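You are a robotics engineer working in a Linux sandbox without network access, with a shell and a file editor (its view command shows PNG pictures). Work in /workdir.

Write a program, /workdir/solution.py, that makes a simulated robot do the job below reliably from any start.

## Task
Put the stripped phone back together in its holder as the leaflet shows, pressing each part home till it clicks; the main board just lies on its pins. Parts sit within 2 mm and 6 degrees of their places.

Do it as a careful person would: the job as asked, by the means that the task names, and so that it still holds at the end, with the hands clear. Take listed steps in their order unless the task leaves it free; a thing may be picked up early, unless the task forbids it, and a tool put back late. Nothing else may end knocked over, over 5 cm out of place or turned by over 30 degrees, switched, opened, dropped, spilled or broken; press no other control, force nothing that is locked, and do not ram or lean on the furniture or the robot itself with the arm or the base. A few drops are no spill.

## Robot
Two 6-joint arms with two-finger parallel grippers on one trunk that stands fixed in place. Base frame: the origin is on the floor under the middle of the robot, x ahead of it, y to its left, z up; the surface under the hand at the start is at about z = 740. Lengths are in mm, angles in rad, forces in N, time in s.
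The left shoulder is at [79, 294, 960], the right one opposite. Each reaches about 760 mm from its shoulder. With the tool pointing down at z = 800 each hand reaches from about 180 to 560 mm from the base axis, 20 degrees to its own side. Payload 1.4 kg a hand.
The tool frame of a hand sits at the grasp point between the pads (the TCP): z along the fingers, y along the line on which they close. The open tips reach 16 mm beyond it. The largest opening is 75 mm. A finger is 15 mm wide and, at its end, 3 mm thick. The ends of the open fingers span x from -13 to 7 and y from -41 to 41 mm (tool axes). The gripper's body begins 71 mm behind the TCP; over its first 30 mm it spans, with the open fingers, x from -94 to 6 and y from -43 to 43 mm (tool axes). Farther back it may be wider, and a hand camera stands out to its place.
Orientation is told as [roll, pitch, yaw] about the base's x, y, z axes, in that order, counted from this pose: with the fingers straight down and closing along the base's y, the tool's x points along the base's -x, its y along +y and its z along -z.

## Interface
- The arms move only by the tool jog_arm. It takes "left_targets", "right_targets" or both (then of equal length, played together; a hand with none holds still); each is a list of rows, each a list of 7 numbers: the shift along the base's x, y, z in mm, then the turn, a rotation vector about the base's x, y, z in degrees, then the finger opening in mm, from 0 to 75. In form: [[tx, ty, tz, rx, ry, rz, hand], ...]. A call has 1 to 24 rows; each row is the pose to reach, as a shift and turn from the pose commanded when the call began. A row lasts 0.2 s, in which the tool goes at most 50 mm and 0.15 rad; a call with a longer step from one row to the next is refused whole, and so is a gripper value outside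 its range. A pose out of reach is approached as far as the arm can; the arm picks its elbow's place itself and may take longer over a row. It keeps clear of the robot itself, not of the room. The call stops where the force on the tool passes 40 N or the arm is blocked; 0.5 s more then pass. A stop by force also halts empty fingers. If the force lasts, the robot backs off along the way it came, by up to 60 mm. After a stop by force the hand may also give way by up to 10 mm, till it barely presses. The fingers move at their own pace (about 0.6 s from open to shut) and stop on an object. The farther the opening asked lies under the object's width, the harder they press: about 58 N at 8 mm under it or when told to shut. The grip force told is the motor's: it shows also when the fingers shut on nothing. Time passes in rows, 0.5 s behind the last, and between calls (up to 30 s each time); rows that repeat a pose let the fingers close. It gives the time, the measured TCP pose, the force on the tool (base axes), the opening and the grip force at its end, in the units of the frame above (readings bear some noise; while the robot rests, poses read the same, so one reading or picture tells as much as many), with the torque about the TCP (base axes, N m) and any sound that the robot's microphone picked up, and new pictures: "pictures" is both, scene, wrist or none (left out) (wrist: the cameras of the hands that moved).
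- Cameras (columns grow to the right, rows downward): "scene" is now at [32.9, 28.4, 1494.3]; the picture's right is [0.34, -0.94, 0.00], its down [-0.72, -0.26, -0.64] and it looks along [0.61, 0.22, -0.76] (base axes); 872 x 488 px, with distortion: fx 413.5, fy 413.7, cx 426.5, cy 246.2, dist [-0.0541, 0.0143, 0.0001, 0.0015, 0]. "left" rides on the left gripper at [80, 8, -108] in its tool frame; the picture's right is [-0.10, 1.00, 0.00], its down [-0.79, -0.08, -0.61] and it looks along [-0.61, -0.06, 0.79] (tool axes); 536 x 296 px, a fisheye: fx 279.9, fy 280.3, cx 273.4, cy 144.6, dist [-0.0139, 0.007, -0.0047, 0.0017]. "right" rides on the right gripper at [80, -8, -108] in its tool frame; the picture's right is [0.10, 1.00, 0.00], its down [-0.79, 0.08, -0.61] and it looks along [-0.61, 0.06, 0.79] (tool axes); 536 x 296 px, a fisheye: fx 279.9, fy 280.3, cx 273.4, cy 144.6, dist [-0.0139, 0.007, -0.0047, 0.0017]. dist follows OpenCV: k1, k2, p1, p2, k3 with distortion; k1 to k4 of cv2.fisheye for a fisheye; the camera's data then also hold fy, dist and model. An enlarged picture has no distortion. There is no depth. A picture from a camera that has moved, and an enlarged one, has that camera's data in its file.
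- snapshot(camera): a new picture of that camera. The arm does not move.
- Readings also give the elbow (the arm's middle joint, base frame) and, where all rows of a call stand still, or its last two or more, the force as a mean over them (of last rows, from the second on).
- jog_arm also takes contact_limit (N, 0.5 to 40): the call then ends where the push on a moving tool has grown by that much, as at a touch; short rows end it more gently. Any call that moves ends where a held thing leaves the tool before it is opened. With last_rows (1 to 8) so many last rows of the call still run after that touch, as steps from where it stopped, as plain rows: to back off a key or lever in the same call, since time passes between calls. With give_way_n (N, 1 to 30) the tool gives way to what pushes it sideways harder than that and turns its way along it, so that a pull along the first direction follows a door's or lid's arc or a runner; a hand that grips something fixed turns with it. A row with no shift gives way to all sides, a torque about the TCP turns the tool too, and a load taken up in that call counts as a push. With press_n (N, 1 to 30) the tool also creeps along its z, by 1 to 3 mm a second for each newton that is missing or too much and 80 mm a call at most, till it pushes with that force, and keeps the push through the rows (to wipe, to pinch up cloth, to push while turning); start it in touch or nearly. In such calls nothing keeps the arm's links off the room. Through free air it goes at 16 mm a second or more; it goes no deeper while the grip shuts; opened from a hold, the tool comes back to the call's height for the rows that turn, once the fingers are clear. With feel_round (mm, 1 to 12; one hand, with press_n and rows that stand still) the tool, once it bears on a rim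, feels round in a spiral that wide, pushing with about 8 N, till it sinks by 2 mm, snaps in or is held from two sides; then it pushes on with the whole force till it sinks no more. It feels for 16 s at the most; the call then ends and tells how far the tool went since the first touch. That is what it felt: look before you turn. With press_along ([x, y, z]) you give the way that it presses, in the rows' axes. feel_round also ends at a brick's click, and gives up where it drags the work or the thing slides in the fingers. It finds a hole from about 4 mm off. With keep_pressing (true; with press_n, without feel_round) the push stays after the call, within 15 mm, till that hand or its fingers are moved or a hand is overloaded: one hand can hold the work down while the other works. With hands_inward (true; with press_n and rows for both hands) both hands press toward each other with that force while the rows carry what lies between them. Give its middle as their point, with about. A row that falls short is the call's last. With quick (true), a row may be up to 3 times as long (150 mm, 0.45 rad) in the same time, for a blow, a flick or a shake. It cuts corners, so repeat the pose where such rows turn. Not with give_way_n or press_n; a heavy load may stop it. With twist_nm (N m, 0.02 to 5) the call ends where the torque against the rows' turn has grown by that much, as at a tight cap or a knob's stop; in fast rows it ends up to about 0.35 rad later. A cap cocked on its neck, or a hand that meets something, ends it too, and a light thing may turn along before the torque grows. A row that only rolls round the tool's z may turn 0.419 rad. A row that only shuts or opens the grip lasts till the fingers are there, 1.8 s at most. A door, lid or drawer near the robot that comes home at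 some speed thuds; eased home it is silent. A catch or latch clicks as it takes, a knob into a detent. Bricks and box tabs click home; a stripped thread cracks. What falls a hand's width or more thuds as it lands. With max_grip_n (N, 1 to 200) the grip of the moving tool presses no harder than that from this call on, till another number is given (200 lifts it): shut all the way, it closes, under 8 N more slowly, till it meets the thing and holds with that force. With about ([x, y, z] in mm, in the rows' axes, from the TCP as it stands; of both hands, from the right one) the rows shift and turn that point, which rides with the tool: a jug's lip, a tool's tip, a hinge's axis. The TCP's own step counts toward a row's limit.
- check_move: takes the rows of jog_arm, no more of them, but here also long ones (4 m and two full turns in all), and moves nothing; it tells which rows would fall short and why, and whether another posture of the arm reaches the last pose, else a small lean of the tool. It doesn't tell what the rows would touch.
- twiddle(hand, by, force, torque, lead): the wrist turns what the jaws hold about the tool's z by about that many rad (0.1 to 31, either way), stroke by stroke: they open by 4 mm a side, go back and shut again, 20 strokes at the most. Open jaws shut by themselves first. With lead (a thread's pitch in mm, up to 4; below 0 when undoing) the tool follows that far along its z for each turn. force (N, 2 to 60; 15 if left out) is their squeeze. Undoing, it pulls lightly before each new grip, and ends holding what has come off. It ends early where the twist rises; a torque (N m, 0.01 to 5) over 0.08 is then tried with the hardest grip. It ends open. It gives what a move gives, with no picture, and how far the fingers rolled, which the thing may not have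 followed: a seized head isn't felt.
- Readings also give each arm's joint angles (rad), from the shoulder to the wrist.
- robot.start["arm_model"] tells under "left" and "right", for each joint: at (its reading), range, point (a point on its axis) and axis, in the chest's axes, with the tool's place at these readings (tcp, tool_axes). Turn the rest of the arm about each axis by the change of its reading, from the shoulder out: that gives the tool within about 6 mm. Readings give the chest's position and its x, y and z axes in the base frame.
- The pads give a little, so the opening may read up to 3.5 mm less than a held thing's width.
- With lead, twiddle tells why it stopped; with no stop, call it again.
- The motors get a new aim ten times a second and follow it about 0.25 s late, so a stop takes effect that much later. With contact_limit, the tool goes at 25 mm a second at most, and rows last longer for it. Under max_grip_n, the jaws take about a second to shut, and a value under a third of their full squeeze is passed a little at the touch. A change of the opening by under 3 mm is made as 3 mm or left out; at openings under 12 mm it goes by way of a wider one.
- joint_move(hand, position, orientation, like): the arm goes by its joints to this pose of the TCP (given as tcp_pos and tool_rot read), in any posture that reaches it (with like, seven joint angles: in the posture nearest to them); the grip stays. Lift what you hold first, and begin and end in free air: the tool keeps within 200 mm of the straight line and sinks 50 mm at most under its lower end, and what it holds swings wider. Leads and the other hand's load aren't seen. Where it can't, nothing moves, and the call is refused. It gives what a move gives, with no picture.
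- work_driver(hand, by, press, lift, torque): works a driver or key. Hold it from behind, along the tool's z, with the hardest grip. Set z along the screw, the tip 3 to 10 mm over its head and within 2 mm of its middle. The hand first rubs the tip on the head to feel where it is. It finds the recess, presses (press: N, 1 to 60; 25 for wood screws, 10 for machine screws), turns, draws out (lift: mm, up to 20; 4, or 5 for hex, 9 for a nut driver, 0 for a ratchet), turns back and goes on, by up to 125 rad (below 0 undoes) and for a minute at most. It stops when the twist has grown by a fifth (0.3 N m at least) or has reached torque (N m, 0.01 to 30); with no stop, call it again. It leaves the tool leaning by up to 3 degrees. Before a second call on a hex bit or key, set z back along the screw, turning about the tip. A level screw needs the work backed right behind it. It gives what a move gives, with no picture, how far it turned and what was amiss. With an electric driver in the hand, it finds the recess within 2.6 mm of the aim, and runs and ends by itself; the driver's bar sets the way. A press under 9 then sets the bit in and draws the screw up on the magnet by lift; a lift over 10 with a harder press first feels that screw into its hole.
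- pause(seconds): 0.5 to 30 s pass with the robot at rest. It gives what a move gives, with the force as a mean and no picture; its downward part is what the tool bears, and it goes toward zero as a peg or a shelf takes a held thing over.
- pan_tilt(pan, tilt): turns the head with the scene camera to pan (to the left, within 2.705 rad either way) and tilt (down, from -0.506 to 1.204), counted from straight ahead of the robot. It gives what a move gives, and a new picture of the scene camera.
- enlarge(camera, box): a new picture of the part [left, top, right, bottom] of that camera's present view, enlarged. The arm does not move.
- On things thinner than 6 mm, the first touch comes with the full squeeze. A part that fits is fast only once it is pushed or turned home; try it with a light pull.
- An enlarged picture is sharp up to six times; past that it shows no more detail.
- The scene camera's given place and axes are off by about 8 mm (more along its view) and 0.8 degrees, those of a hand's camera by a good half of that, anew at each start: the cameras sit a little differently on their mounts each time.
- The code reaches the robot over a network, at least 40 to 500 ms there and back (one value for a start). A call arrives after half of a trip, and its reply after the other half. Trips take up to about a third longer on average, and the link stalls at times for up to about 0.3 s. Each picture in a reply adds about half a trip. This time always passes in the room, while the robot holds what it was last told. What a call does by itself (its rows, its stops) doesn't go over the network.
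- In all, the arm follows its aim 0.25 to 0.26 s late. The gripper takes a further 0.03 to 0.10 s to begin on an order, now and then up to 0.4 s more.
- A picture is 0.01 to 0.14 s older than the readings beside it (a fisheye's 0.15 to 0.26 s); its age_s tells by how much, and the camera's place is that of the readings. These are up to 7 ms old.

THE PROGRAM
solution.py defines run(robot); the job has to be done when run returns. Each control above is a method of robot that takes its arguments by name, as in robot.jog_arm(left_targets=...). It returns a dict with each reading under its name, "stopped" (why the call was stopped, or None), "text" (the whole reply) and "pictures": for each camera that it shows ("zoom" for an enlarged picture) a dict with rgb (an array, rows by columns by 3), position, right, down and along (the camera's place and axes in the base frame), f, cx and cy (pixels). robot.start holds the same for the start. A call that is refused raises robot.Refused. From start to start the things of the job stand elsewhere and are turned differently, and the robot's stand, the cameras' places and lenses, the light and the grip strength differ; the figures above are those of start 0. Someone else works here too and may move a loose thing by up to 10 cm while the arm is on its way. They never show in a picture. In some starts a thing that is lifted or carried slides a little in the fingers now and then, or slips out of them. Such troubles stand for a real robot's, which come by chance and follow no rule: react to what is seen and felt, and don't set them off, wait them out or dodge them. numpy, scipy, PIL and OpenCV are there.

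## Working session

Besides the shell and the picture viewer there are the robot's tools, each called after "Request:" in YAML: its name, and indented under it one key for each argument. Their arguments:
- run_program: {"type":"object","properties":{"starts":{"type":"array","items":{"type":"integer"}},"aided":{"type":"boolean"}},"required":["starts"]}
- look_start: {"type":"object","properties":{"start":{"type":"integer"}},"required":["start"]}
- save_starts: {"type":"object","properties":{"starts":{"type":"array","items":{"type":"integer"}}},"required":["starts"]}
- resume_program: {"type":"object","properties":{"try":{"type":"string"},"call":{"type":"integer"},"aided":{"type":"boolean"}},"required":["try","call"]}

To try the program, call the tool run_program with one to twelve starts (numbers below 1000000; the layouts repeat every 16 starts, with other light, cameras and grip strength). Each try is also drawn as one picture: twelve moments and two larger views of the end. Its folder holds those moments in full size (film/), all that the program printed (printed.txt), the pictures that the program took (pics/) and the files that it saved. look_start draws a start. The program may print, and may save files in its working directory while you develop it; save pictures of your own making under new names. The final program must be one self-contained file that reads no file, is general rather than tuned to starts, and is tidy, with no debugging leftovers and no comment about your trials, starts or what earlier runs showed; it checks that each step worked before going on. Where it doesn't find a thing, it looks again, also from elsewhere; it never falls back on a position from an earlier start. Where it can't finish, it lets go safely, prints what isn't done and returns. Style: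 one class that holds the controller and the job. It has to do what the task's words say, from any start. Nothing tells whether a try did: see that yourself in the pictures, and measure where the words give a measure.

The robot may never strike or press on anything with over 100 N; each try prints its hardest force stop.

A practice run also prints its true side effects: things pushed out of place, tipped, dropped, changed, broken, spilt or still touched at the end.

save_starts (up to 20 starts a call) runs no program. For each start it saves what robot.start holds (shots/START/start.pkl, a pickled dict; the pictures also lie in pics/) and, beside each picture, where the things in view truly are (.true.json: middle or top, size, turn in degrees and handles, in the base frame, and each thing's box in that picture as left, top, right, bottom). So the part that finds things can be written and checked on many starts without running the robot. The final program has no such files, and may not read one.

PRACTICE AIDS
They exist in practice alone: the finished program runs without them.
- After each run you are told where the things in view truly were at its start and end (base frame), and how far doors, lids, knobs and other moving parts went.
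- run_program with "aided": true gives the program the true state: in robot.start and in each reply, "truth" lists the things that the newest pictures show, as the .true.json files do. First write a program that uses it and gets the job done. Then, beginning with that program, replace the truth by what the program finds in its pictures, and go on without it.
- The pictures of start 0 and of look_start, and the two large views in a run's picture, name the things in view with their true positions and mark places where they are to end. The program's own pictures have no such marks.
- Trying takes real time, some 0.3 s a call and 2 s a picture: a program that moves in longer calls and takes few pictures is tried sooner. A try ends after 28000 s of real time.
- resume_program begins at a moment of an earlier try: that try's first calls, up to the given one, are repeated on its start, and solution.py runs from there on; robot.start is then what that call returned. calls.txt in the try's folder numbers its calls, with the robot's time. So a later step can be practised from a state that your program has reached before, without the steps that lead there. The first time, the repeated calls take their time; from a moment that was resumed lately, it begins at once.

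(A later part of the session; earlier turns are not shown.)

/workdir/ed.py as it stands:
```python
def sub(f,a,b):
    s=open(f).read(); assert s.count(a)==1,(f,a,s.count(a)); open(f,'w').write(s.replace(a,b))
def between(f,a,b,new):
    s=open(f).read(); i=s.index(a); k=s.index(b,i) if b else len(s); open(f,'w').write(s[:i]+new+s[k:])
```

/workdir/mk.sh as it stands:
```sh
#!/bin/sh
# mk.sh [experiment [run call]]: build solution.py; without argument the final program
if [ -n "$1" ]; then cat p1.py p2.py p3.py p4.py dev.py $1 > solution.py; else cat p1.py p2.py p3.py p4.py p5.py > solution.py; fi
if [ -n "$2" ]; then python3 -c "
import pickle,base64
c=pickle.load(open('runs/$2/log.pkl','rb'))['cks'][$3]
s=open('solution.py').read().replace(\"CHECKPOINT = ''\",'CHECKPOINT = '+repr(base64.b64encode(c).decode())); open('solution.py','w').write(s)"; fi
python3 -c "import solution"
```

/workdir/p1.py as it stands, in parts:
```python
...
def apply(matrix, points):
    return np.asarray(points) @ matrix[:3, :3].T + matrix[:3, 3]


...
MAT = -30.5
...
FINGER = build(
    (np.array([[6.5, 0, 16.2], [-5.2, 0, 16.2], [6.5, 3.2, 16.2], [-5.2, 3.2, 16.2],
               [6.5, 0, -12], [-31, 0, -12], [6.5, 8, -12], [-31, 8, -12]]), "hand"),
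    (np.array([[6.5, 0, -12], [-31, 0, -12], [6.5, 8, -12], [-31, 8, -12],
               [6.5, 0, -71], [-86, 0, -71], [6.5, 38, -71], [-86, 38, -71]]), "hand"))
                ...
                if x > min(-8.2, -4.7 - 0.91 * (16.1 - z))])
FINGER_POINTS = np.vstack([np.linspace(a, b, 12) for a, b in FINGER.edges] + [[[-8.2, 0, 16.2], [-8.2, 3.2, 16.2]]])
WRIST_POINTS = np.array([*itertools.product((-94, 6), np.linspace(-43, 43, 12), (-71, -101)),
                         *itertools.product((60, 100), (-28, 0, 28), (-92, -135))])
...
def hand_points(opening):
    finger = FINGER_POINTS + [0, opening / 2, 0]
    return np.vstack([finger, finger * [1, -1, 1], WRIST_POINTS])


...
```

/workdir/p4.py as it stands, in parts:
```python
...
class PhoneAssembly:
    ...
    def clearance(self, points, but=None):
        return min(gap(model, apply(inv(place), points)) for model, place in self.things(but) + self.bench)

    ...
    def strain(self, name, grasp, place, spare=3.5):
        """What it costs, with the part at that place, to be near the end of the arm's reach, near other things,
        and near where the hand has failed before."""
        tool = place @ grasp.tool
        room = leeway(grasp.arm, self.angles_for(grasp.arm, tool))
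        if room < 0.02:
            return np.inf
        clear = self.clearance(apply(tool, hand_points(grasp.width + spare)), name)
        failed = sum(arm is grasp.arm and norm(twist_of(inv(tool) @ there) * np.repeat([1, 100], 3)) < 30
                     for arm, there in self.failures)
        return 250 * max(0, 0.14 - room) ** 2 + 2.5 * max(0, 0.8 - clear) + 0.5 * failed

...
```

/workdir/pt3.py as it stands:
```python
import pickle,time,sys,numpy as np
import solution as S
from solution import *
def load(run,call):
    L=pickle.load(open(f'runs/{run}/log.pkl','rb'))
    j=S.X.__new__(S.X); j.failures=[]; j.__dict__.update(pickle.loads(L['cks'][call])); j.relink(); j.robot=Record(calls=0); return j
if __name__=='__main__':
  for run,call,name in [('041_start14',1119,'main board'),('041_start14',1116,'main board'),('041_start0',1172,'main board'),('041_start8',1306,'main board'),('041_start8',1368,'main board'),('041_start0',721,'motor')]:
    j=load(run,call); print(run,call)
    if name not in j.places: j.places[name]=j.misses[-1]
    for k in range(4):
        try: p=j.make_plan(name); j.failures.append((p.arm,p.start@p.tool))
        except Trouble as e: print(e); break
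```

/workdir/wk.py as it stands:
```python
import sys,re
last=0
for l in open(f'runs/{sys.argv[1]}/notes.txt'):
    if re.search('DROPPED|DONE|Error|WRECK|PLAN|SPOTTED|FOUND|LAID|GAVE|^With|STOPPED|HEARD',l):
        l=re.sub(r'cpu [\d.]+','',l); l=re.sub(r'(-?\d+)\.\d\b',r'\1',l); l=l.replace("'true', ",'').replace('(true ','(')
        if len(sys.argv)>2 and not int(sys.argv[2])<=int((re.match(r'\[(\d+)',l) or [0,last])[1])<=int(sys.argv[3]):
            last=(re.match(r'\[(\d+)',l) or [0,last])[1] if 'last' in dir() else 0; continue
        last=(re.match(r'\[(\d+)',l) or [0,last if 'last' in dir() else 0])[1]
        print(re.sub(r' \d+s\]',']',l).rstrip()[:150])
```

```bash
cd /workdir; python3 - <<'E'
from ed import *
sub('p1.py','''FINGER_POINTS = np.vstack([np.linspace(a, b, 12) for a, b in FINGER.edges] + [[[-8.2, 0, 16.2], [-8.2, 3.2, 16.2]]])
''','''FINGER_POINTS = np.vstack([*(np.linspace(a, b, 12) for a, b in FINGER.edges), [[-8.2, 0, 16.2], [-8.2, 3.2, 16.2]],
                           *(np.linspace([-42, y, -22], [-88, 3 * y, -56], 8) for y in (0, 3, 6, 9, 12))])
''')
sub('p4.py','''        clear = self.clearance(apply(tool, hand_points(grasp.width + spare)), name)
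''','''        points = apply(tool, hand_points(grasp.width + spare))
        if place[2, 3] < MAT + 1:
            # Beside a thin part the fingertips simply come to rest on the mat.
            points[:, 2] += np.clip(place[2, 3] + 0.8 - points[:, 2].min(), 0, 2.5)
        clear = self.clearance(points, name)
''')
E
./mk.sh x9.py; python3 pt3.py | cut -c1-200
```

```text
041_start14 1119
[0 2431s] PLAN main board left 0 -14 0.01 posture 0  from [-155.2 -86.1 -30.5 -0.1 0.0 -131.4] to [-141.7 -77.2 -30.5 -0.0 -0.0 -120.0] cpu 17.95
[0 2431s] PLAN main board left 180 -14 0.01 posture 0  from [-155.2 -86.1 -30.5 -0.1 0.0 -131.4] to [-141.7 -77.2 -30.5 -0.0 -0.0 -120.0] cpu 18.66
[0 2431s] PLAN main board left 0 6 0.44 posture 0  from [-155.2 -86.1 -30.5 -0.1 0.0 -131.4] to [-141.7 -77.2 -30.5 -0.0 -0.0 -120.0] cpu 23.18
[0 2431s] PLAN main board left 180 6 0.44 posture 0  from [-155.2 -86.1 -30.5 -0.1 0.0 -131.4] to [-141.7 -77.2 -30.5 -0.0 -0.0 -120.0] cpu 23.13
041_start14 1116
[0 2417s] PLAN main board left 0 -14 0.01 posture 0  from [-154.3 -86.7 -30.5 -0.0 -0.0 -131.6] to [-141.7 -77.2 -30.5 -0.0 -0.0 -120.0] cpu 16.04
[0 2417s] PLAN main board left 180 -14 0.01 posture 0  from [-154.3 -86.7 -30.5 -0.0 -0.0 -131.6] to [-141.7 -77.2 -30.5 -0.0 -0.0 -120.0] cpu 17.71
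[0 2417s] PLAN main board left 0 6 0.44 posture 0  from [-154.3 -86.7 -30.5 -0.0 -0.0 -131.6] to [-141.7 -77.2 -30.5 -0.0 -0.0 -120.0] cpu 23.04
[0 2417s] PLAN main board left 180 6 0.44 posture 0  from [-154.3 -86.7 -30.5 -0.0 -0.0 -131.6] to [-141.7 -77.2 -30.5 -0.0 -0.0 -120.0] cpu 24.20
041_start0 1172
[0 2107s] PLAN main board right 90 -42 1.19 posture 1 LANDS 0 from [226.1 -66.8 -30.5 -0.0 -0.0 -170.9] to [175.6 -66.9 10.8 121.5 44.2 -88.6] cpu 3.46
[0 2107s] PLAN main board right 90 -42 1.69 posture 1 LANDS 0 from [226.1 -66.8 -30.5 -0.0 -0.0 -170.9] to [175.6 -66.9 10.8 121.5 44.2 -88.6] cpu 3.58
[0 2107s] PLAN main board right 90 -42 2.19 posture 1 LANDS 0 from [226.1 -66.8 -30.5 -0.0 -0.0 -170.9] to [175.6 -66.9 10.8 121.5 44.2 -88.6] cpu 3.61
[0 2107s] PLAN main board right 90 -30 2.30 posture 1 LANDS 0 from [226.1 -66.8 -30.5 0.0 0.0 9.1] to [170.2 -62.4 38.4 106.7 61.6 -77.8] cpu 3.65
041_start8 1306
[0 2580s] PLAN main board right 90 -6 0.73 posture 1  from [160.6 -12.1 -24.9 18.1 12.0 -110.3] to [158.3 -39.7 -30.5 0.0 0.0 0.0] cpu 16.48
[0 2580s] PLAN main board right 90 -6 1.23 posture 1  from [160.6 -12.1 -24.9 18.1 12.0 -110.3] to [158.3 -39.7 -30.5 0.0 0.0 0.0] cpu 19.16
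[0 2580s] PLAN main board right 90 18 1.27 posture 1  from [160.6 -12.1 -24.9 18.1 12.0 -110.3] to [158.3 -39.7 -30.5 0.0 0.0 0.0] cpu 19.48
[0 2580s] PLAN main board right 90 -6 1.73 posture 1  from [160.6 -12.1 -24.9 18.1 12.0 -110.3] to [158.3 -39.7 -30.5 0.0 0.0 0.0] cpu 25.53
041_start8 1368
[0 2790s] PLAN main board left 90 42 1.95 posture 1 LANDS 0 from [100.2 -6.5 -30.5 -0.0 -0.0 -169.7] to [-132.9 -65.8 13.0 121.5 -44.2 88.6] cpu 3.70
[0 2790s] PLAN main board left 90 42 2.45 posture 1 LANDS 0 from [100.2 -6.5 -30.5 -0.0 -0.0 -169.7] to [-132.9 -65.8 13.0 121.5 -44.2 88.6] cpu 3.70
[0 2790s] PLAN main board left 90 42 2.95 posture 1 LANDS 0 from [100.2 -6.5 -30.5 -0.0 -0.0 -169.7] to [-132.9 -65.8 13.0 121.5 -44.2 88.6] cpu 3.70
[0 2790s] PLAN main board right 90 6 0.16 posture 1  from [100.2 -6.5 -30.5 -0.0 -0.0 -169.7] to [162.3 -36.3 -30.5 0.0 0.0 0.0] cpu 20.35
041_start0 721
[0 1335s] PLAN motor left 90 18 6.46 posture 2 LANDS 0 from [-116.8 -60.0 -33.6 -7.0 -7.9 -75.2] to [-133.5 -36.3 -18.6 55.4 -32.0 -54.0] cpu 2.99
[0 1335s] PLAN motor right 90 42 6.90 posture 2 LANDS 0 from [-116.8 -60.0 -33.6 -7.0 -7.9 -75.2] to [-113.5 -76.3 -12.5 55.4 -32.0 -54.0] cpu 2.90
[0 1335s] PLAN motor left 90 42 6.90 posture 2 LANDS 0 from [-116.8 -60.0 -33.6 -7.0 -7.9 -75.2] to [-132.6 -58.7 -12.5 50.7 -42.5 -71.7] cpu 3.19
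[0 1335s] PLAN motor left 90 18 6.96 posture 2 LANDS 0 from [-116.8 -60.0 -33.6 -7.0 -7.9 -75.2] to [-133.5 -36.3 -18.6 55.4 -32.0 -54.0] cpu 3.05
```

Request:
run_program:
  starts: [0,1,2,3,4,5,6,8,10,13,14,15]
  aided: true

```text
start 0: the program ran to its end; ended at 1155 s after 621 calls; force stops 0; side effects: none; picture: runs/042_start0/film.png
truly, at the start (base frame, mm): main board middle [464.0, 155.0, 756.0], turned -80.0 degrees; processor shield middle [535.0, 80.0, 756.0], turned -58.0 degrees; camera unit middle [595.0, 80.0, 758.0], turned -108.0 degrees; earpiece unit middle [600.0, -130.0, 757.0], turned -78.0 degrees; charging port unit middle [540.0, -133.0, 757.0], turned -160.0 degrees; loudspeaker unit middle [480.0, -130.0, 757.0], turned -65.0 degrees; vibration motor middle [475.0, 80.0, 757.0], turned -90.0 degrees; slim battery middle [560.0, -210.0, 757.0], turned -106.0 degrees; back cover middle [578.0, 165.0, 751.0], turned -90.0 degrees; clamped phone frame middle [530.0, -25.0, 765.0], turned -90.0 degrees; beige job board middle [530.0, -25.0, 748.0], turned -90.0 degrees
truly, at the end (base frame, mm): main board middle [559.0, -24.0, 781.0], turned -90.0 degrees; processor shield middle [559.0, -24.0, 783.0], turned -90.0 degrees; camera unit middle [594.0, 77.0, 758.0], turned -98.0 degrees; earpiece unit middle [600.0, -130.0, 757.0], turned -78.0 degrees; charging port unit middle [548.0, -151.0, 749.0], turned 167.0 degrees; loudspeaker unit middle [480.0, -130.0, 757.0], turned -65.0 degrees; vibration motor middle [475.0, 80.0, 757.0], turned -90.0 degrees; slim battery middle [518.0, -25.0, 781.0], turned -90.0 degrees; back cover middle [531.0, -25.0, 782.0], turned -90.0 degrees
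[621 1155s] DONE ['main board', 'shield', 'battery', 'back cover']
calls 621 zooms 105 sim 1154.9 real 2514 cpu 342

start 1: the program ran to its end; ended at 2957 s after 753 calls; force stops 0; side effects: none; picture: runs/042_start1/film.png
truly, at the start (base frame, mm): main board middle [464.0, 155.0, 756.0], turned -80.0 degrees; processor shield middle [535.0, 80.0, 756.0], turned -58.0 degrees; camera unit middle [595.0, 80.0, 758.0], turned -108.0 degrees; earpiece unit middle [600.0, -130.0, 757.0], turned -78.0 degrees; charging port unit middle [540.0, -133.0, 757.0], turned -160.0 degrees; loudspeaker unit middle [480.0, -130.0, 757.0], turned -65.0 degrees; vibration motor middle [475.0, 80.0, 757.0], turned -90.0 degrees; slim battery middle [560.0, -210.0, 757.0], turned -106.0 degrees; back cover middle [578.0, 165.0, 751.0], turned -90.0 degrees; clamped phone frame middle [530.0, -25.0, 765.0], turned -90.0 degrees; beige job board middle [530.0, -25.0, 748.0], turned -90.0 degrees
truly, at the end (base frame, mm): main board middle [559.0, -25.0, 781.0], turned -90.0 degrees; processor shield middle [542.0, 87.0, 754.0], turned -53.0 degrees; camera unit middle [606.0, 74.0, 754.0], turned -108.0 degrees; earpiece unit middle [690.0, -155.0, 743.0], turned -178.0 degrees; charging port unit middle [540.0, -133.0, 757.0], turned -160.0 degrees; loudspeaker unit middle [480.0, -130.0, 757.0], turned -65.0 degrees; vibration motor middle [475.0, 80.0, 757.0], turned -90.0 degrees; slim battery middle [493.0, -185.0, 749.0], turned -89.0 degrees; back cover middle [578.0, 165.0, 751.0], turned -90.0 degrees
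StopIteration
calls 753 zooms 153 sim 2956.5 real 7320 cpu 1850

start 2: the program ran to its end; ended at 3182 s after 753 calls; force stops 0; side effects: none; picture: runs/042_start2/film.png
truly, at the start (base frame, mm): main board middle [464.0, 155.0, 756.0], turned -80.0 degrees; processor shield middle [535.0, 80.0, 756.0], turned -58.0 degrees; camera unit middle [595.0, 80.0, 758.0], turned -108.0 degrees; earpiece unit middle [600.0, -130.0, 757.0], turned -78.0 degrees; charging port unit middle [540.0, -133.0, 757.0], turned -160.0 degrees; loudspeaker unit middle [480.0, -130.0, 757.0], turned -65.0 degrees; vibration motor middle [475.0, 80.0, 757.0], turned -90.0 degrees; slim battery middle [560.0, -210.0, 757.0], turned -106.0 degrees; back cover middle [578.0, 165.0, 751.0], turned -90.0 degrees; clamped phone frame middle [530.0, -25.0, 765.0], turned -90.0 degrees; beige job board middle [530.0, -25.0, 748.0], turned -90.0 degrees
truly, at the end (base frame, mm): main board middle [559.0, 87.0, 748.0], turned -75.0 degrees; processor shield middle [554.0, 85.0, 752.0], turned -76.0 degrees; camera unit middle [595.0, 80.0, 758.0], turned -108.0 degrees; earpiece unit middle [600.0, -130.0, 757.0], turned -78.0 degrees; charging port unit middle [540.0, -133.0, 757.0], turned -160.0 degrees; loudspeaker unit middle [480.0, -130.0, 757.0], turned -65.0 degrees; vibration motor middle [475.0, 80.0, 757.0], turned -90.0 degrees; slim battery middle [560.0, -210.0, 757.0], turned -106.0 degrees; back cover middle [578.0, 165.0, 751.0], turned -90.0 degrees
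StopIteration
calls 753 zooms 195 sim 3181.5 real 7384 cpu 1770

start 3: the program ran to its end; ended at 2311 s after 753 calls; force stops 2, the hardest at 40 N; side effects: none; picture: runs/042_start3/film.png
truly, at the start (base frame, mm): main board middle [464.0, 155.0, 756.0], turned -80.0 degrees; processor shield middle [535.0, 80.0, 756.0], turned -58.0 degrees; camera unit middle [595.0, 80.0, 758.0], turned -108.0 degrees; earpiece unit middle [600.0, -130.0, 757.0], turned -78.0 degrees; charging port unit middle [540.0, -133.0, 757.0], turned -160.0 degrees; loudspeaker unit middle [480.0, -130.0, 757.0], turned -65.0 degrees; vibration motor middle [475.0, 80.0, 757.0], turned -90.0 degrees; slim battery middle [560.0, -210.0, 757.0], turned -106.0 degrees; back cover middle [578.0, 165.0, 751.0], turned -90.0 degrees; clamped phone frame middle [530.0, -25.0, 765.0], turned -90.0 degrees; beige job board middle [530.0, -25.0, 748.0], turned -90.0 degrees
truly, at the end (base frame, mm): main board middle [442.0, 111.0, 748.0], turned -29.0 degrees; processor shield middle [563.0, -25.0, 782.0], turned -90.0 degrees; camera unit middle [595.0, 80.0, 758.0], turned -108.0 degrees; earpiece unit middle [600.0, -130.0, 757.0], turned -78.0 degrees; charging port unit middle [540.0, -133.0, 757.0], turned -160.0 degrees; loudspeaker unit middle [480.0, -130.0, 757.0], turned -65.0 degrees; vibration motor middle [475.0, 80.0, 757.0], turned -90.0 degrees; slim battery middle [560.0, -210.0, 757.0], turned -106.0 degrees; back cover middle [580.0, 165.0, 751.0], turned -90.0 degrees
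StopIteration
calls 753 zooms 174 sim 2310.7 real 6137 cpu 1300

start 4: the program ran to its end; ended at 1292 s after 770 calls; force stops 0; side effects: none; picture: runs/042_start4/film.png
truly, at the start (base frame, mm): main board middle [464.0, 155.0, 756.0], turned -80.0 degrees; processor shield middle [535.0, 80.0, 756.0], turned -58.0 degrees; camera unit middle [595.0, 80.0, 758.0], turned -108.0 degrees; earpiece unit middle [600.0, -130.0, 757.0], turned -78.0 degrees; charging port unit middle [540.0, -133.0, 757.0], turned -160.0 degrees; loudspeaker unit middle [480.0, -130.0, 757.0], turned -65.0 degrees; vibration motor middle [475.0, 80.0, 757.0], turned -90.0 degrees; slim battery middle [560.0, -210.0, 757.0], turned -106.0 degrees; back cover middle [578.0, 165.0, 751.0], turned -90.0 degrees; clamped phone frame middle [530.0, -25.0, 765.0], turned -90.0 degrees; beige job board middle [530.0, -25.0, 748.0], turned -90.0 degrees
truly, at the end (base frame, mm): main board middle [560.0, -24.0, 781.0], turned -90.0 degrees; processor shield middle [558.0, -25.0, 785.0], turned -88.0 degrees; camera unit middle [596.0, 80.0, 758.0], turned -108.0 degrees; earpiece unit middle [601.0, -130.0, 757.0], turned -78.0 degrees; charging port unit middle [541.0, -133.0, 757.0], turned -160.0 degrees; loudspeaker unit middle [481.0, -130.0, 757.0], turned -65.0 degrees; vibration motor middle [476.0, 81.0, 757.0], turned -91.0 degrees; slim battery middle [561.0, -210.0, 757.0], turned -106.0 degrees; back cover middle [579.0, 165.0, 751.0], turned -90.0 degrees
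StopIteration
calls 770 zooms 109 sim 1291.5 real 2205 cpu 209

start 5: the program ran to its end; ended at 3365 s after 762 calls; force stops 0; side effects: none; picture: runs/042_start5/film.png
truly, at the start (base frame, mm): main board middle [464.0, 155.0, 756.0], turned -80.0 degrees; processor shield middle [535.0, 80.0, 756.0], turned -58.0 degrees; camera unit middle [595.0, 80.0, 758.0], turned -108.0 degrees; earpiece unit middle [600.0, -130.0, 757.0], turned -78.0 degrees; charging port unit middle [540.0, -133.0, 757.0], turned -160.0 degrees; loudspeaker unit middle [480.0, -130.0, 757.0], turned -65.0 degrees; vibration motor middle [475.0, 80.0, 757.0], turned -90.0 degrees; slim battery middle [560.0, -210.0, 757.0], turned -106.0 degrees; back cover middle [578.0, 165.0, 751.0], turned -90.0 degrees; clamped phone frame middle [530.0, -25.0, 765.0], turned -90.0 degrees; beige job board middle [530.0, -25.0, 748.0], turned -90.0 degrees
truly, at the end (base frame, mm): main board middle [460.0, 76.0, 753.0], turned 121.0 degrees; processor shield middle [456.0, 78.0, 748.0], turned 101.0 degrees; camera unit middle [595.0, 80.0, 758.0], turned -108.0 degrees; earpiece unit middle [600.0, -130.0, 757.0], turned -78.0 degrees; charging port unit middle [540.0, -133.0, 757.0], turned -160.0 degrees; loudspeaker unit middle [480.0, -130.0, 757.0], turned -65.0 degrees; vibration motor middle [478.0, 78.0, 757.0], turned -90.0 degrees; slim battery middle [560.0, -210.0, 757.0], turned -106.0 degrees; back cover middle [578.0, 165.0, 751.0], turned -90.0 degrees
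StopIteration
calls 762 zooms 220 sim 3364.7 real 8011 cpu 2239

start 6: the program ran to its end; ended at 1847 s after 770 calls; force stops 0; side effects: none; picture: runs/042_start6/film.png
truly, at the start (base frame, mm): main board middle [464.0, 155.0, 756.0], turned -80.0 degrees; processor shield middle [535.0, 80.0, 756.0], turned -58.0 degrees; camera unit middle [595.0, 80.0, 758.0], turned -108.0 degrees; earpiece unit middle [600.0, -130.0, 757.0], turned -78.0 degrees; charging port unit middle [540.0, -133.0, 757.0], turned -160.0 degrees; loudspeaker unit middle [480.0, -130.0, 757.0], turned -65.0 degrees; vibration motor middle [475.0, 80.0, 757.0], turned -90.0 degrees; slim battery middle [560.0, -210.0, 757.0], turned -106.0 degrees; back cover middle [578.0, 165.0, 751.0], turned -90.0 degrees; clamped phone frame middle [530.0, -25.0, 765.0], turned -90.0 degrees; beige job board middle [530.0, -25.0, 748.0], turned -90.0 degrees
truly, at the end (base frame, mm): main board middle [559.0, -25.0, 781.0], turned -90.0 degrees; processor shield middle [559.0, -25.0, 783.0], turned -90.0 degrees; camera unit middle [589.0, 67.0, 754.0], turned -111.0 degrees; earpiece unit middle [626.0, -113.0, 749.0], turned 53.0 degrees; charging port unit middle [541.0, -142.0, 755.0], turned -129.0 degrees; loudspeaker unit middle [480.0, -130.0, 757.0], turned -65.0 degrees; vibration motor middle [475.0, 80.0, 757.0], turned -90.0 degrees; slim battery middle [620.0, -159.0, 749.0], turned 109.0 degrees; back cover middle [593.0, 134.0, 751.0], turned -90.0 degrees
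StopIteration
calls 770 zooms 159 sim 1847.1 real 4309 cpu 709

start 8: the program ran to its end; ended at 2092 s after 768 calls; force stops 1, the hardest at 40 N; side effects: none; picture: runs/042_start8/film.png
truly, at the start (base frame, mm): main board middle [464.0, 155.0, 756.0], turned -80.0 degrees; processor shield middle [535.0, 80.0, 756.0], turned -58.0 degrees; camera unit middle [595.0, 80.0, 758.0], turned -108.0 degrees; earpiece unit middle [600.0, -130.0, 757.0], turned -78.0 degrees; charging port unit middle [540.0, -133.0, 757.0], turned -160.0 degrees; loudspeaker unit middle [480.0, -130.0, 757.0], turned -65.0 degrees; vibration motor middle [475.0, 80.0, 757.0], turned -90.0 degrees; slim battery middle [560.0, -210.0, 757.0], turned -106.0 degrees; back cover middle [566.0, 185.0, 751.0], turned 12.0 degrees; clamped phone frame middle [530.0, -25.0, 765.0], turned -90.0 degrees; beige job board middle [530.0, -25.0, 748.0], turned -90.0 degrees
truly, at the end (base frame, mm): main board middle [558.0, -25.0, 781.0], turned -90.0 degrees; processor shield middle [540.0, 92.0, 753.0], turned -46.0 degrees; camera unit middle [607.0, 68.0, 753.0], turned -105.0 degrees; earpiece unit middle [600.0, -130.0, 757.0], turned -78.0 degrees; charging port unit middle [540.0, -133.0, 757.0], turned -160.0 degrees; loudspeaker unit middle [480.0, -130.0, 757.0], turned -65.0 degrees; vibration motor middle [475.0, 80.0, 757.0], turned -90.0 degrees; slim battery middle [560.0, -210.0, 757.0], turned -106.0 degrees; back cover middle [572.0, 187.0, 751.0], turned 13.0 degrees
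StopIteration
calls 768 zooms 124 sim 2092.0 real 5162 cpu 981

start 10: the program ran to its end; ended at 2670 s after 763 calls; force stops 0; side effects: none; picture: runs/042_start10/film.png
truly, at the start (base frame, mm): main board middle [464.0, 155.0, 756.0], turned -80.0 degrees; processor shield middle [535.0, 80.0, 756.0], turned -58.0 degrees; camera unit middle [595.0, 80.0, 758.0], turned -108.0 degrees; earpiece unit middle [600.0, -130.0, 757.0], turned -78.0 degrees; charging port unit middle [540.0, -133.0, 757.0], turned -160.0 degrees; loudspeaker unit middle [480.0, -130.0, 757.0], turned -65.0 degrees; vibration motor middle [475.0, 80.0, 757.0], turned -90.0 degrees; slim battery middle [560.0, -210.0, 757.0], turned -106.0 degrees; back cover middle [583.0, 187.0, 751.0], turned -56.0 degrees; clamped phone frame middle [530.0, -25.0, 765.0], turned -90.0 degrees; beige job board middle [530.0, -25.0, 748.0], turned -90.0 degrees
truly, at the end (base frame, mm): main board middle [558.0, -25.0, 781.0], turned -90.0 degrees; processor shield middle [531.0, 90.0, 756.0], turned -56.0 degrees; camera unit middle [595.0, 80.0, 758.0], turned -108.0 degrees; earpiece unit middle [600.0, -130.0, 757.0], turned -78.0 degrees; charging port unit middle [574.0, -133.0, 749.0], turned 5.0 degrees; loudspeaker unit middle [466.0, -131.0, 753.0], turned -69.0 degrees; vibration motor middle [475.0, 80.0, 757.0], turned -90.0 degrees; slim battery middle [560.0, -210.0, 757.0], turned -106.0 degrees; back cover middle [583.0, 187.0, 751.0], turned -56.0 degrees
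StopIteration
calls 763 zooms 137 sim 2669.5 real 7140 cpu 1811

start 13: the program ran to its end; ended at 2769 s after 753 calls; force stops 0; side effects: none; picture: runs/042_start13/film.png
truly, at the start (base frame, mm): main board middle [464.0, 155.0, 756.0], turned -80.0 degrees; processor shield middle [535.0, 80.0, 756.0], turned -58.0 degrees; camera unit middle [595.0, 80.0, 758.0], turned -108.0 degrees; earpiece unit middle [600.0, -130.0, 757.0], turned -78.0 degrees; charging port unit middle [540.0, -133.0, 757.0], turned -160.0 degrees; loudspeaker unit middle [480.0, -130.0, 757.0], turned -65.0 degrees; vibration motor middle [475.0, 80.0, 757.0], turned -90.0 degrees; slim battery middle [560.0, -210.0, 757.0], turned -106.0 degrees; back cover middle [572.0, 181.0, 751.0], turned 83.0 degrees; clamped phone frame middle [530.0, -25.0, 765.0], turned -90.0 degrees; beige job board middle [530.0, -25.0, 748.0], turned -90.0 degrees
truly, at the end (base frame, mm): main board middle [558.0, -25.0, 781.0], turned -90.0 degrees; processor shield middle [542.0, 85.0, 753.0], turned -58.0 degrees; camera unit middle [607.0, 77.0, 754.0], turned -108.0 degrees; earpiece unit middle [599.0, -126.0, 757.0], turned -36.0 degrees; charging port unit middle [540.0, -133.0, 757.0], turned -160.0 degrees; loudspeaker unit middle [480.0, -130.0, 757.0], turned -65.0 degrees; vibration motor middle [475.0, 80.0, 757.0], turned -90.0 degrees; slim battery middle [517.0, -25.0, 781.0], turned -90.0 degrees; back cover middle [597.0, 182.0, 751.0], turned 175.0 degrees
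StopIteration
calls 753 zooms 216 sim 2765.8 real 7377 cpu 1881

start 14: the program ran to its end; ended at 2214 s after 752 calls; force stops 0; side effects: none; picture: runs/042_start14/film.png
truly, at the start (base frame, mm): main board middle [464.0, 105.0, 756.0], turned -80.0 degrees; processor shield middle [535.0, 30.0, 756.0], turned -58.0 degrees; camera unit middle [595.0, 30.0, 758.0], turned -108.0 degrees; earpiece unit middle [600.0, -180.0, 757.0], turned -78.0 degrees; charging port unit middle [540.0, -183.0, 757.0], turned -160.0 degrees; loudspeaker unit middle [480.0, -180.0, 757.0], turned -65.0 degrees; vibration motor middle [475.0, 30.0, 757.0], turned -90.0 degrees; slim battery middle [560.0, -260.0, 757.0], turned -106.0 degrees; back cover middle [547.0, 130.0, 751.0], turned -13.0 degrees; clamped phone frame middle [530.0, -75.0, 765.0], turned -90.0 degrees; beige job board middle [530.0, -75.0, 748.0], turned -90.0 degrees
truly, at the end (base frame, mm): main board middle [559.0, -74.0, 781.0], turned -90.0 degrees; processor shield middle [536.0, 17.0, 755.0], turned -25.0 degrees; camera unit middle [596.0, 30.0, 758.0], turned -108.0 degrees; earpiece unit middle [601.0, -180.0, 757.0], turned -78.0 degrees; charging port unit middle [541.0, -183.0, 757.0], turned -160.0 degrees; loudspeaker unit middle [481.0, -180.0, 757.0], turned -65.0 degrees; vibration motor middle [481.0, 20.0, 749.0], turned -108.0 degrees; slim battery middle [561.0, -260.0, 757.0], turned -106.0 degrees; back cover middle [548.0, 131.0, 751.0], turned -13.0 degrees; clamped phone frame middle [531.0, -75.0, 765.0], turned -90.0 degrees
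StopIteration
calls 752 zooms 119 sim 2209.0 real 4901 cpu 854

start 15: the program ran to its end; ended at 1043 s after 559 calls; force stops 0; side effects: none; picture: runs/042_start15/film.png
truly, at the start (base frame, mm): main board middle [464.0, 155.0, 756.0], turned -80.0 degrees; processor shield middle [535.0, 80.0, 756.0], turned -58.0 degrees; camera unit middle [595.0, 80.0, 758.0], turned -108.0 degrees; earpiece unit middle [600.0, -130.0, 757.0], turned -78.0 degrees; charging port unit middle [540.0, -133.0, 757.0], turned -160.0 degrees; loudspeaker unit middle [480.0, -130.0, 757.0], turned -65.0 degrees; vibration motor middle [475.0, 80.0, 757.0], turned -90.0 degrees; slim battery middle [560.0, -210.0, 757.0], turned -106.0 degrees; back cover middle [560.0, 176.0, 751.0], turned -90.0 degrees; clamped phone frame middle [530.0, -25.0, 765.0], turned -90.0 degrees; beige job board middle [530.0, -25.0, 748.0], turned -90.0 degrees
truly, at the end (base frame, mm): main board middle [559.0, -26.0, 781.0], turned -90.0 degrees; processor shield middle [559.0, -26.0, 783.0], turned -90.0 degrees; camera unit middle [595.0, 59.0, 750.0], turned -83.0 degrees; earpiece unit middle [619.0, 18.0, 756.0], turned 56.0 degrees; charging port unit middle [521.0, -148.0, 749.0], turned -168.0 degrees; loudspeaker unit middle [480.0, -130.0, 757.0], turned -65.0 degrees; vibration motor middle [464.0, 81.0, 749.0], turned -96.0 degrees; slim battery middle [517.0, -25.0, 781.0], turned -90.0 degrees; back cover middle [530.0, -25.0, 782.0], turned -90.0 degrees
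[559 1043s] DONE ['main board', 'shield', 'battery', 'back cover']
calls 559 zooms 86 sim 1043.0 real 2119 cpu 299
```

```bash
cd /workdir; for s in 0 1 2 3 4 5 6 8 10 13 14 15; do echo "== $s"; python3 wk.py 042_start$s | grep -E "DROPPED|GAVE|HEARD|DONE" | cut -c1-110; grep ^With runs/042_start$s/notes.txt | sort | uniq -c | sort -rn | grep -v dropped; done
```

```text
== 0
[49] HEARD thud
[50] DROPPED main board row 0 up 71.25 ([496, 138, 748] -86.00 0 [746, 750])
[76] DROPPED main board row 1 up 39.62 ([523, 133, 757] -89.00 22 [746, 768])
[159] DROPPED shield row 4 up 57.04 ([559, 53, 748] -69.00 0 [746, 750])
[188] HEARD thud
[189] DROPPED shield row 0 up 50.21 ([577, 69, 748] -68.00 0 [746, 750])
[373] HEARD snap
[390] DROPPED battery row 2 up 46.90 ([580, -168, 749] -105.00 0 [746, 753])
[458] HEARD thud
[459] DROPPED battery row 3 up 71.40 ([539, -121, 756] -105.00 12 [746, 767])
[509] HEARD snap
[526] DROPPED back cover row 0 up 77.52 ([616, 160, 751] -86.00 0 [746, 756])
[550] DROPPED back cover row 2 up 51.04 ([618, 118, 758] -88.00 14 [746, 770])
[617] HEARD snap
[621] DONE ['main board', 'shield', 'battery', 'back cover']
      2 With the battery: it is not where it was.
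      1 With the shield: the hand does not line up.
      1 With the shield: it does not find its guides.
== 1
[50] DROPPED main board row 3 up 72.52 ([542, 115, 753] -41.00 13 [746, 760])
[77] HEARD thud
[78] DROPPED main board row 0 up 58.58 ([572, 107, 748] -40.00 0 [746, 750])
[705] GAVE UP shield
[720] HEARD thud
[721] DROPPED battery row 4 up 74.76 ([572, -103, 749] -101.00 0 [746, 753])
     23 With the shield: the fingers did not take it squarely.
      4 With the shield: it is not where it was.
== 2
[51] DROPPED main board row 0 up 41.12 ([498, 134, 748] -87.00 0 [746, 750])
[75] HEARD thud
[76] DROPPED main board row 3 up 62.41 ([556, 87, 754] -79.00 33 [746, 761])
[329] GAVE UP main board
     15 With the shield: the fingers did not take it squarely.
      7 With the main board: it is out of reach.
      6 With the main board: it is not where it was.
      4 With the shield: it is not where it was.
      4 With the main board: the fingers did not take it squarely.
== 3
[51] HEARD thud
[52] DROPPED main board row 4 up 72.78 ([548, 119, 752] -48.00 167 [744, 759])
[340] GAVE UP main board
[395] HEARD thud
[396] DROPPED shield row 1 up 65.58 ([535, 172, 758] 86.00 180 [756, 760])
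[421] DROPPED shield row 4 up 68.27 ([572, 77, 748] -78.00 180 [746, 750])
     13 With the main board: it is not where it was.
      4 With the shield: the fingers did not take it squarely.
      4 With the shield: it is not where it was.
      2 With the main board: it is out of reach.
      1 With the shield: the right arm was stopped.
      1 With the shield: the left arm was stopped.
      1 With the shield: it has slipped out of the fingers.
      1 With the main board: the fingers did not take it squarely.
== 4
[54] DROPPED main board row 0 up 71.64 ([484, 131, 750] -89.00 160 [744, 756])
[205] DROPPED shield row 4 up 41.27 ([556, 50, 748] -72.00 0 [746, 750])
[261] HEARD thud
[262] DROPPED shield row 2 up 70.90 ([563, 44, 748] 150.00 180 [746, 750])
      1 With the shield: it is not clear how it sits in the fingers.
      1 With the shield: it does not find its guides.
      1 With the main board: it has slipped out of the fingers.
== 5
[50] DROPPED main board row 1 up 49.97 ([492, 142, 748] -82.00 0 [746, 750])
[75] DROPPED main board row 2 up 76.06 ([553, 110, 748] -70.00 0 [746, 750])
[277] GAVE UP main board
     13 With the shield: the fingers did not take it squarely.
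     13 With the main board: it is not where it was.
      4 With the shield: it is not where it was.
      2 With the main board: it is out of reach.
== 6
[51] HEARD thud
[52] DROPPED main board row 1 up 59.75 ([525, 119, 754] -83.00 14 [746, 762])
[75] DROPPED main board row 2 up 53.89 ([576, 75, 755] -102.00 43 [746, 764])
[250] DROPPED shield row 2 up 64.11 ([580, 96, 748] -161.00 180 [746, 750])
[293] DROPPED shield row 1 up 44.44 ([618, 96, 748] -175.00 180 [746, 750])
[483] HEARD snap
[503] DROPPED battery row 4 up 57.35 ([596, -109, 755] -59.00 14 [746, 763])
[530] DROPPED battery row 3 up 65.97 ([620, -159, 749] 109.00 180 [746, 753])
[674] GAVE UP battery
[688] DROPPED back cover row 4 up 48.70 ([587, 66, 757] -83.00 11 [746, 767])
[741] HEARD thud
[742] DROPPED back cover row 0 up 70.70 ([624, 128, 751] -93.00 0 [746, 756])
     18 With the battery: it is out of reach.
      1 With the shield: the left arm was stopped.
      1 With the shield: the fingers did not take it squarely.
== 8
[50] HEARD thud
[51] DROPPED main board row 4 up 69.79 ([538, 102, 754] -46.00 39 [746, 763])
[287] DROPPED main board row 2 up 51.24 ([589, 112, 755] -93.00 16 [746, 764])
      6 With the main board: the fingers did not take it squarely.
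      5 With the shield: it is not where it was.
      5 With the main board: the hand does not line up.
      3 With the shield: the fingers did not take it squarely.
      3 With the main board: the left arm was stopped.
      3 With the main board: it is not where it was.
      2 With the main board: it is out of reach.
== 10
[49] DROPPED main board row 2 up 67.24 ([503, 113, 748] -110.00 180 [746, 750])
[158] HEARD thud
[159] DROPPED main board row 4 up 58.60 ([518, -126, 757] 167.00 23 [746, 768])
     21 With the shield: the fingers did not take it squarely.
      4 With the shield: it is not where it was.
== 13
[52] HEARD thud
[53] DROPPED main board row 1 up 66.36 ([497, 139, 748] -81.00 0 [746, 750])
[78] DROPPED main board row 3 up 39.47 ([561, 91, 749] -48.00 7 [746, 753])
[552] GAVE UP shield
[567] DROPPED battery row 0 up 44.60 ([584, -210, 757] -98.00 0 [754, 761])
[592] DROPPED battery row 4 up 48.01 ([578, -114, 758] -103.00 19 [746, 770])
[644] HEARD snap
[687] HEARD thud
[688] DROPPED back cover row 2 up 57.84 ([597, 182, 751] 175.00 0 [746, 756])
     13 With the back cover: it is out of reach.
      8 With the shield: the fingers did not take it squarely.
      5 With the shield: it is not where it was.
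      1 With the back cover: it is not where it was.
== 14
[51] DROPPED main board row 2 up 46.17 ([500, 68, 755] -132.00 18 [746, 765])
[207] HEARD thud
[208] DROPPED main board row 4 up 57.58 ([504, -2, 750] -36.00 173 [744, 755])
[357] DROPPED shield row 3 up 54.86 ([522, 9, 748] -88.00 0 [746, 750])
[572] DROPPED shield row 0 up 51.33 ([535, 17, 755] -25.00 58 [746, 763])
     12 With the shield: the fingers did not take it squarely.
      6 With the shield: it is not where it was.
      4 With the main board: the fingers did not take it squarely.
      1 With the shield: it has slipped out of the fingers.
      1 With the main board: it is not where it was.
== 15
[50] DROPPED main board row 2 up 77.88 ([518, 121, 748] -115.00 0 [746, 750])
[105] HEARD thud
[106] DROPPED main board row 0 up 57.97 ([470, 114, 748] -93.00 0 [746, 750])
[188] HEARD thud
[189] DROPPED shield row 0 up 77.23 ([559, 62, 748] -61.00 0 [746, 750])
[212] HEARD thud
[213] DROPPED shield row 0 up 58.30 ([585, 48, 748] -64.00 0 [746, 750])
[296] HEARD snap
[315] HEARD thud, thud
[316] DROPPED battery row 2 up 66.87 ([585, -166, 749] -102.00 0 [746, 753])
[360] DROPPED battery row 3 up 67.68 ([529, -132, 757] -125.00 5 [751, 763])
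[427] HEARD snap
[443] HEARD thud
[444] DROPPED back cover row 2 up 60.69 ([605, 126, 751] -86.00 0 [746, 756])
[481] DROPPED back cover row 2 up 66.53 ([629, 82, 751] -78.00 0 [746, 756])
[555] HEARD snap
[559] DONE ['main board', 'shield', 'battery', 'back cover']
      1 With the shield: the hand does not line up.
```

```bash
cd /workdir; python3 wk.py 042_start1 | grep -i "shield" | head -24 | cut -c1-165; python3 wk.py 042_start10 | grep -i "shield" | head -14 | cut -c1-165;  python3 wk.py 042_start13 | grep -i "shield" | head -14 | cut -c1-165
```

```text
[136] PLAN shield left 0 34 0.80 posture 0  from [-104 6 -22 -0 0 30] to [0 28 4 0 0 0]
[141] SPOTTED shield 0 [-118 21 -29 -12 -6 35] tilt 14 ([542, 87, 754] -50.00 48 [746, 762])
[141] PLAN shield left 0 34 1.36 posture 0  from [-118 21 -29 -12 -6 35] to [0 28 4 0 0 0]
[145] SPOTTED shield 2 [-115 13 -27 -20 50 -131] tilt 42 ([542, 87, 754] -50.00 48 [746, 762])
[145] PLAN shield right 270 -6 1.52 posture 2 LANDS 0 from [-115 13 -27 -20 50 -131] to [156 -70 -24 60 10 18]
[150] SPOTTED shield 2 [-118 13 -36 -15 33 -136] tilt 28 ([542, 87, 754] -50.00 48 [746, 762])
[150] PLAN shield right 90 -6 12.08 posture 2 LANDS 0 from [-118 13 -36 -15 33 -136] to [-120 -70 -24 61 0 0]
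[155] SPOTTED shield 2 [-157 17 -28 -0 -0 -90] tilt 0 ([542, 87, 754] -50.00 48 [746, 762])
[155] PLAN shield left 90 18 0.65 posture 2 LANDS 0 from [-157 17 -28 -0 -0 -90] to [-131 -35 -24 55 -32 -54]
[161] SPOTTED shield 2 [-161 17 -20 0 0 -89] tilt 0 ([542, 87, 754] -50.00 48 [746, 762])
With the shield: the fingers did not take it squarely.
[171] PLAN shield left 90 18 1.15 posture 2 LANDS 0 from [-161 17 -20 0 0 -89] to [-131 -35 -24 55 -32 -54]
[175] SPOTTED shield 2 [-161 1 -20 0 0 -89] tilt 0 ([542, 87, 754] -50.00 48 [746, 762])
[175] PLAN shield left 90 6 1.38 posture 2 LANDS 0 from [-161 1 -20 0 0 -89] to [-133 -32 -24 58 -21 -36]
[180] SPOTTED shield 0 [-149 -3 -20 -0 -0 -179] tilt 0 ([542, 87, 754] -50.00 48 [746, 762])
[180] PLAN shield left 270 42 1.26 posture 0  from [-149 -3 -20 0 0 0] to [0 28 4 0 0 0]
With the shield: it is not where it was.
[189] FOUND shield 0  [-39 -67 -17 -0 -0 -90] ([542, 87, 754] -50.00 48 [746, 762])
With the shield: it is not where it was.
[197] FOUND shield 0  [-193 -100 -30 0 0 0] ([542, 87, 754] -50.00 48 [746, 762])
[200] SPOTTED shield 0 [-193 -109 -30 -0 -0 -90] tilt 0 ([542, 87, 754] -50.00 48 [746, 762])
[200] PLAN shield left 0 34 0.80 posture 0  from [-193 -109 -30 -0 -0 -90] to [0 28 4 0 0 0]
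[204] SPOTTED shield 0 [-207 -104 -30 0 0 0] tilt 0 ([542, 87, 754] -50.00 48 [746, 762])
[204] PLAN shield left 0 34 0.80 posture 0  from [-207 -104 -30 0 0 0] to [0 28 4 0 0 0]
[218] PLAN shield right 0 30 0.71 posture 0  from [-104 6 -22 0 -0 30] to [0 28 4 0 0 0]
With the shield: it is not where it was.
[228] FOUND shield 0  [-39 -67 -17 -0 -0 -90] ([531, 89, 760] -58.00 65 [746, 775])
With the shield: it is not where it was.
[236] FOUND shield 0  [-40 9 -17 -0 -0 -90] ([531, 89, 760] -58.00 65 [746, 775])
With the shield: it is not where it was.
[246] FOUND shield 0  [-40 22 -17 -0 -0 -90] ([531, 89, 760] -58.00 65 [746, 775])
With the shield: it is not where it was.
[256] FOUND shield 0  [-196 -100 -30 0 0 0] ([531, 89, 760] -58.00 65 [746, 775])
[259] SPOTTED shield 0 [-196 -102 -29 5 3 -0] tilt 6 ([531, 89, 760] -58.00 65 [746, 775])
[259] PLAN shield right 0 30 0.71 posture 0  from [-196 -102 -29 5 3 -0] to [0 28 4 0 0 0]
[265] SPOTTED shield 0 [-198 -103 -30 0 0 0] tilt 0 ([531, 89, 760] -58.00 65 [746, 775])
[265] PLAN shield right 90 34 0.80 posture 0  from [-198 -103 -30 0 0 0] to [0 28 4 0 0 0]
[270] SPOTTED shield 0 [-201 -105 -30 0 0 -0] tilt 0 ([531, 89, 760] -58.00 65 [746, 775])
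[159] PLAN shield right 0 30 0.79 posture 0  from [-104 6 -22 -0 -0 30] to [0 28 4 0 0 0]
[166] SPOTTED shield 0 [-106 8 -18 -30 -7 34] tilt 31 ([542, 85, 753] -58.00 41 [746, 761])
[166] PLAN shield left 270 42 2.11 posture 0  from [-106 8 -18 -30 -7 34] to [0 28 4 0 0 0]
With the shield: it is not where it was.
[180] FOUND shield 0  [-195 -100 -30 0 0 0] ([542, 85, 753] -58.00 41 [746, 761])
[183] SPOTTED shield 0 [-199 -102 -30 26 -6 0] tilt 27 ([542, 85, 753] -58.00 41 [746, 761])
[183] PLAN shield left 0 -22 -0.13 posture 0  from [-199 -102 -30 26 -6 0] to [-140 -80 -30 0 0 40]
[187] SPOTTED shield 0 [-199 -104 -30 -0 -0 -179] tilt 0 ([542, 85, 753] -58.00 41 [746, 761])
[187] PLAN shield left 0 34 0.80 posture 0  from [-199 -104 -30 0 0 0] to [0 28 4 0 0 0]
[191] SPOTTED shield 0 [-198 -109 -30 10 3 4] tilt 11 ([542, 85, 753] -58.00 41 [746, 761])
With the shield: the fingers did not take it squarely.
[204] PLAN shield right 0 30 0.71 posture 0  from [-198 -109 -30 10 3 4] to [0 28 4 0 0 0]
[210] SPOTTED shield 0 [-197 -98 -30 0 0 -0] tilt 0 ([542, 85, 753] -58.00 41 [746, 761])
[210] PLAN shield right 90 34 0.85 posture 0  from [-197 -98 -30 0 0 -0] to [0 28 4 0 0 0]
```

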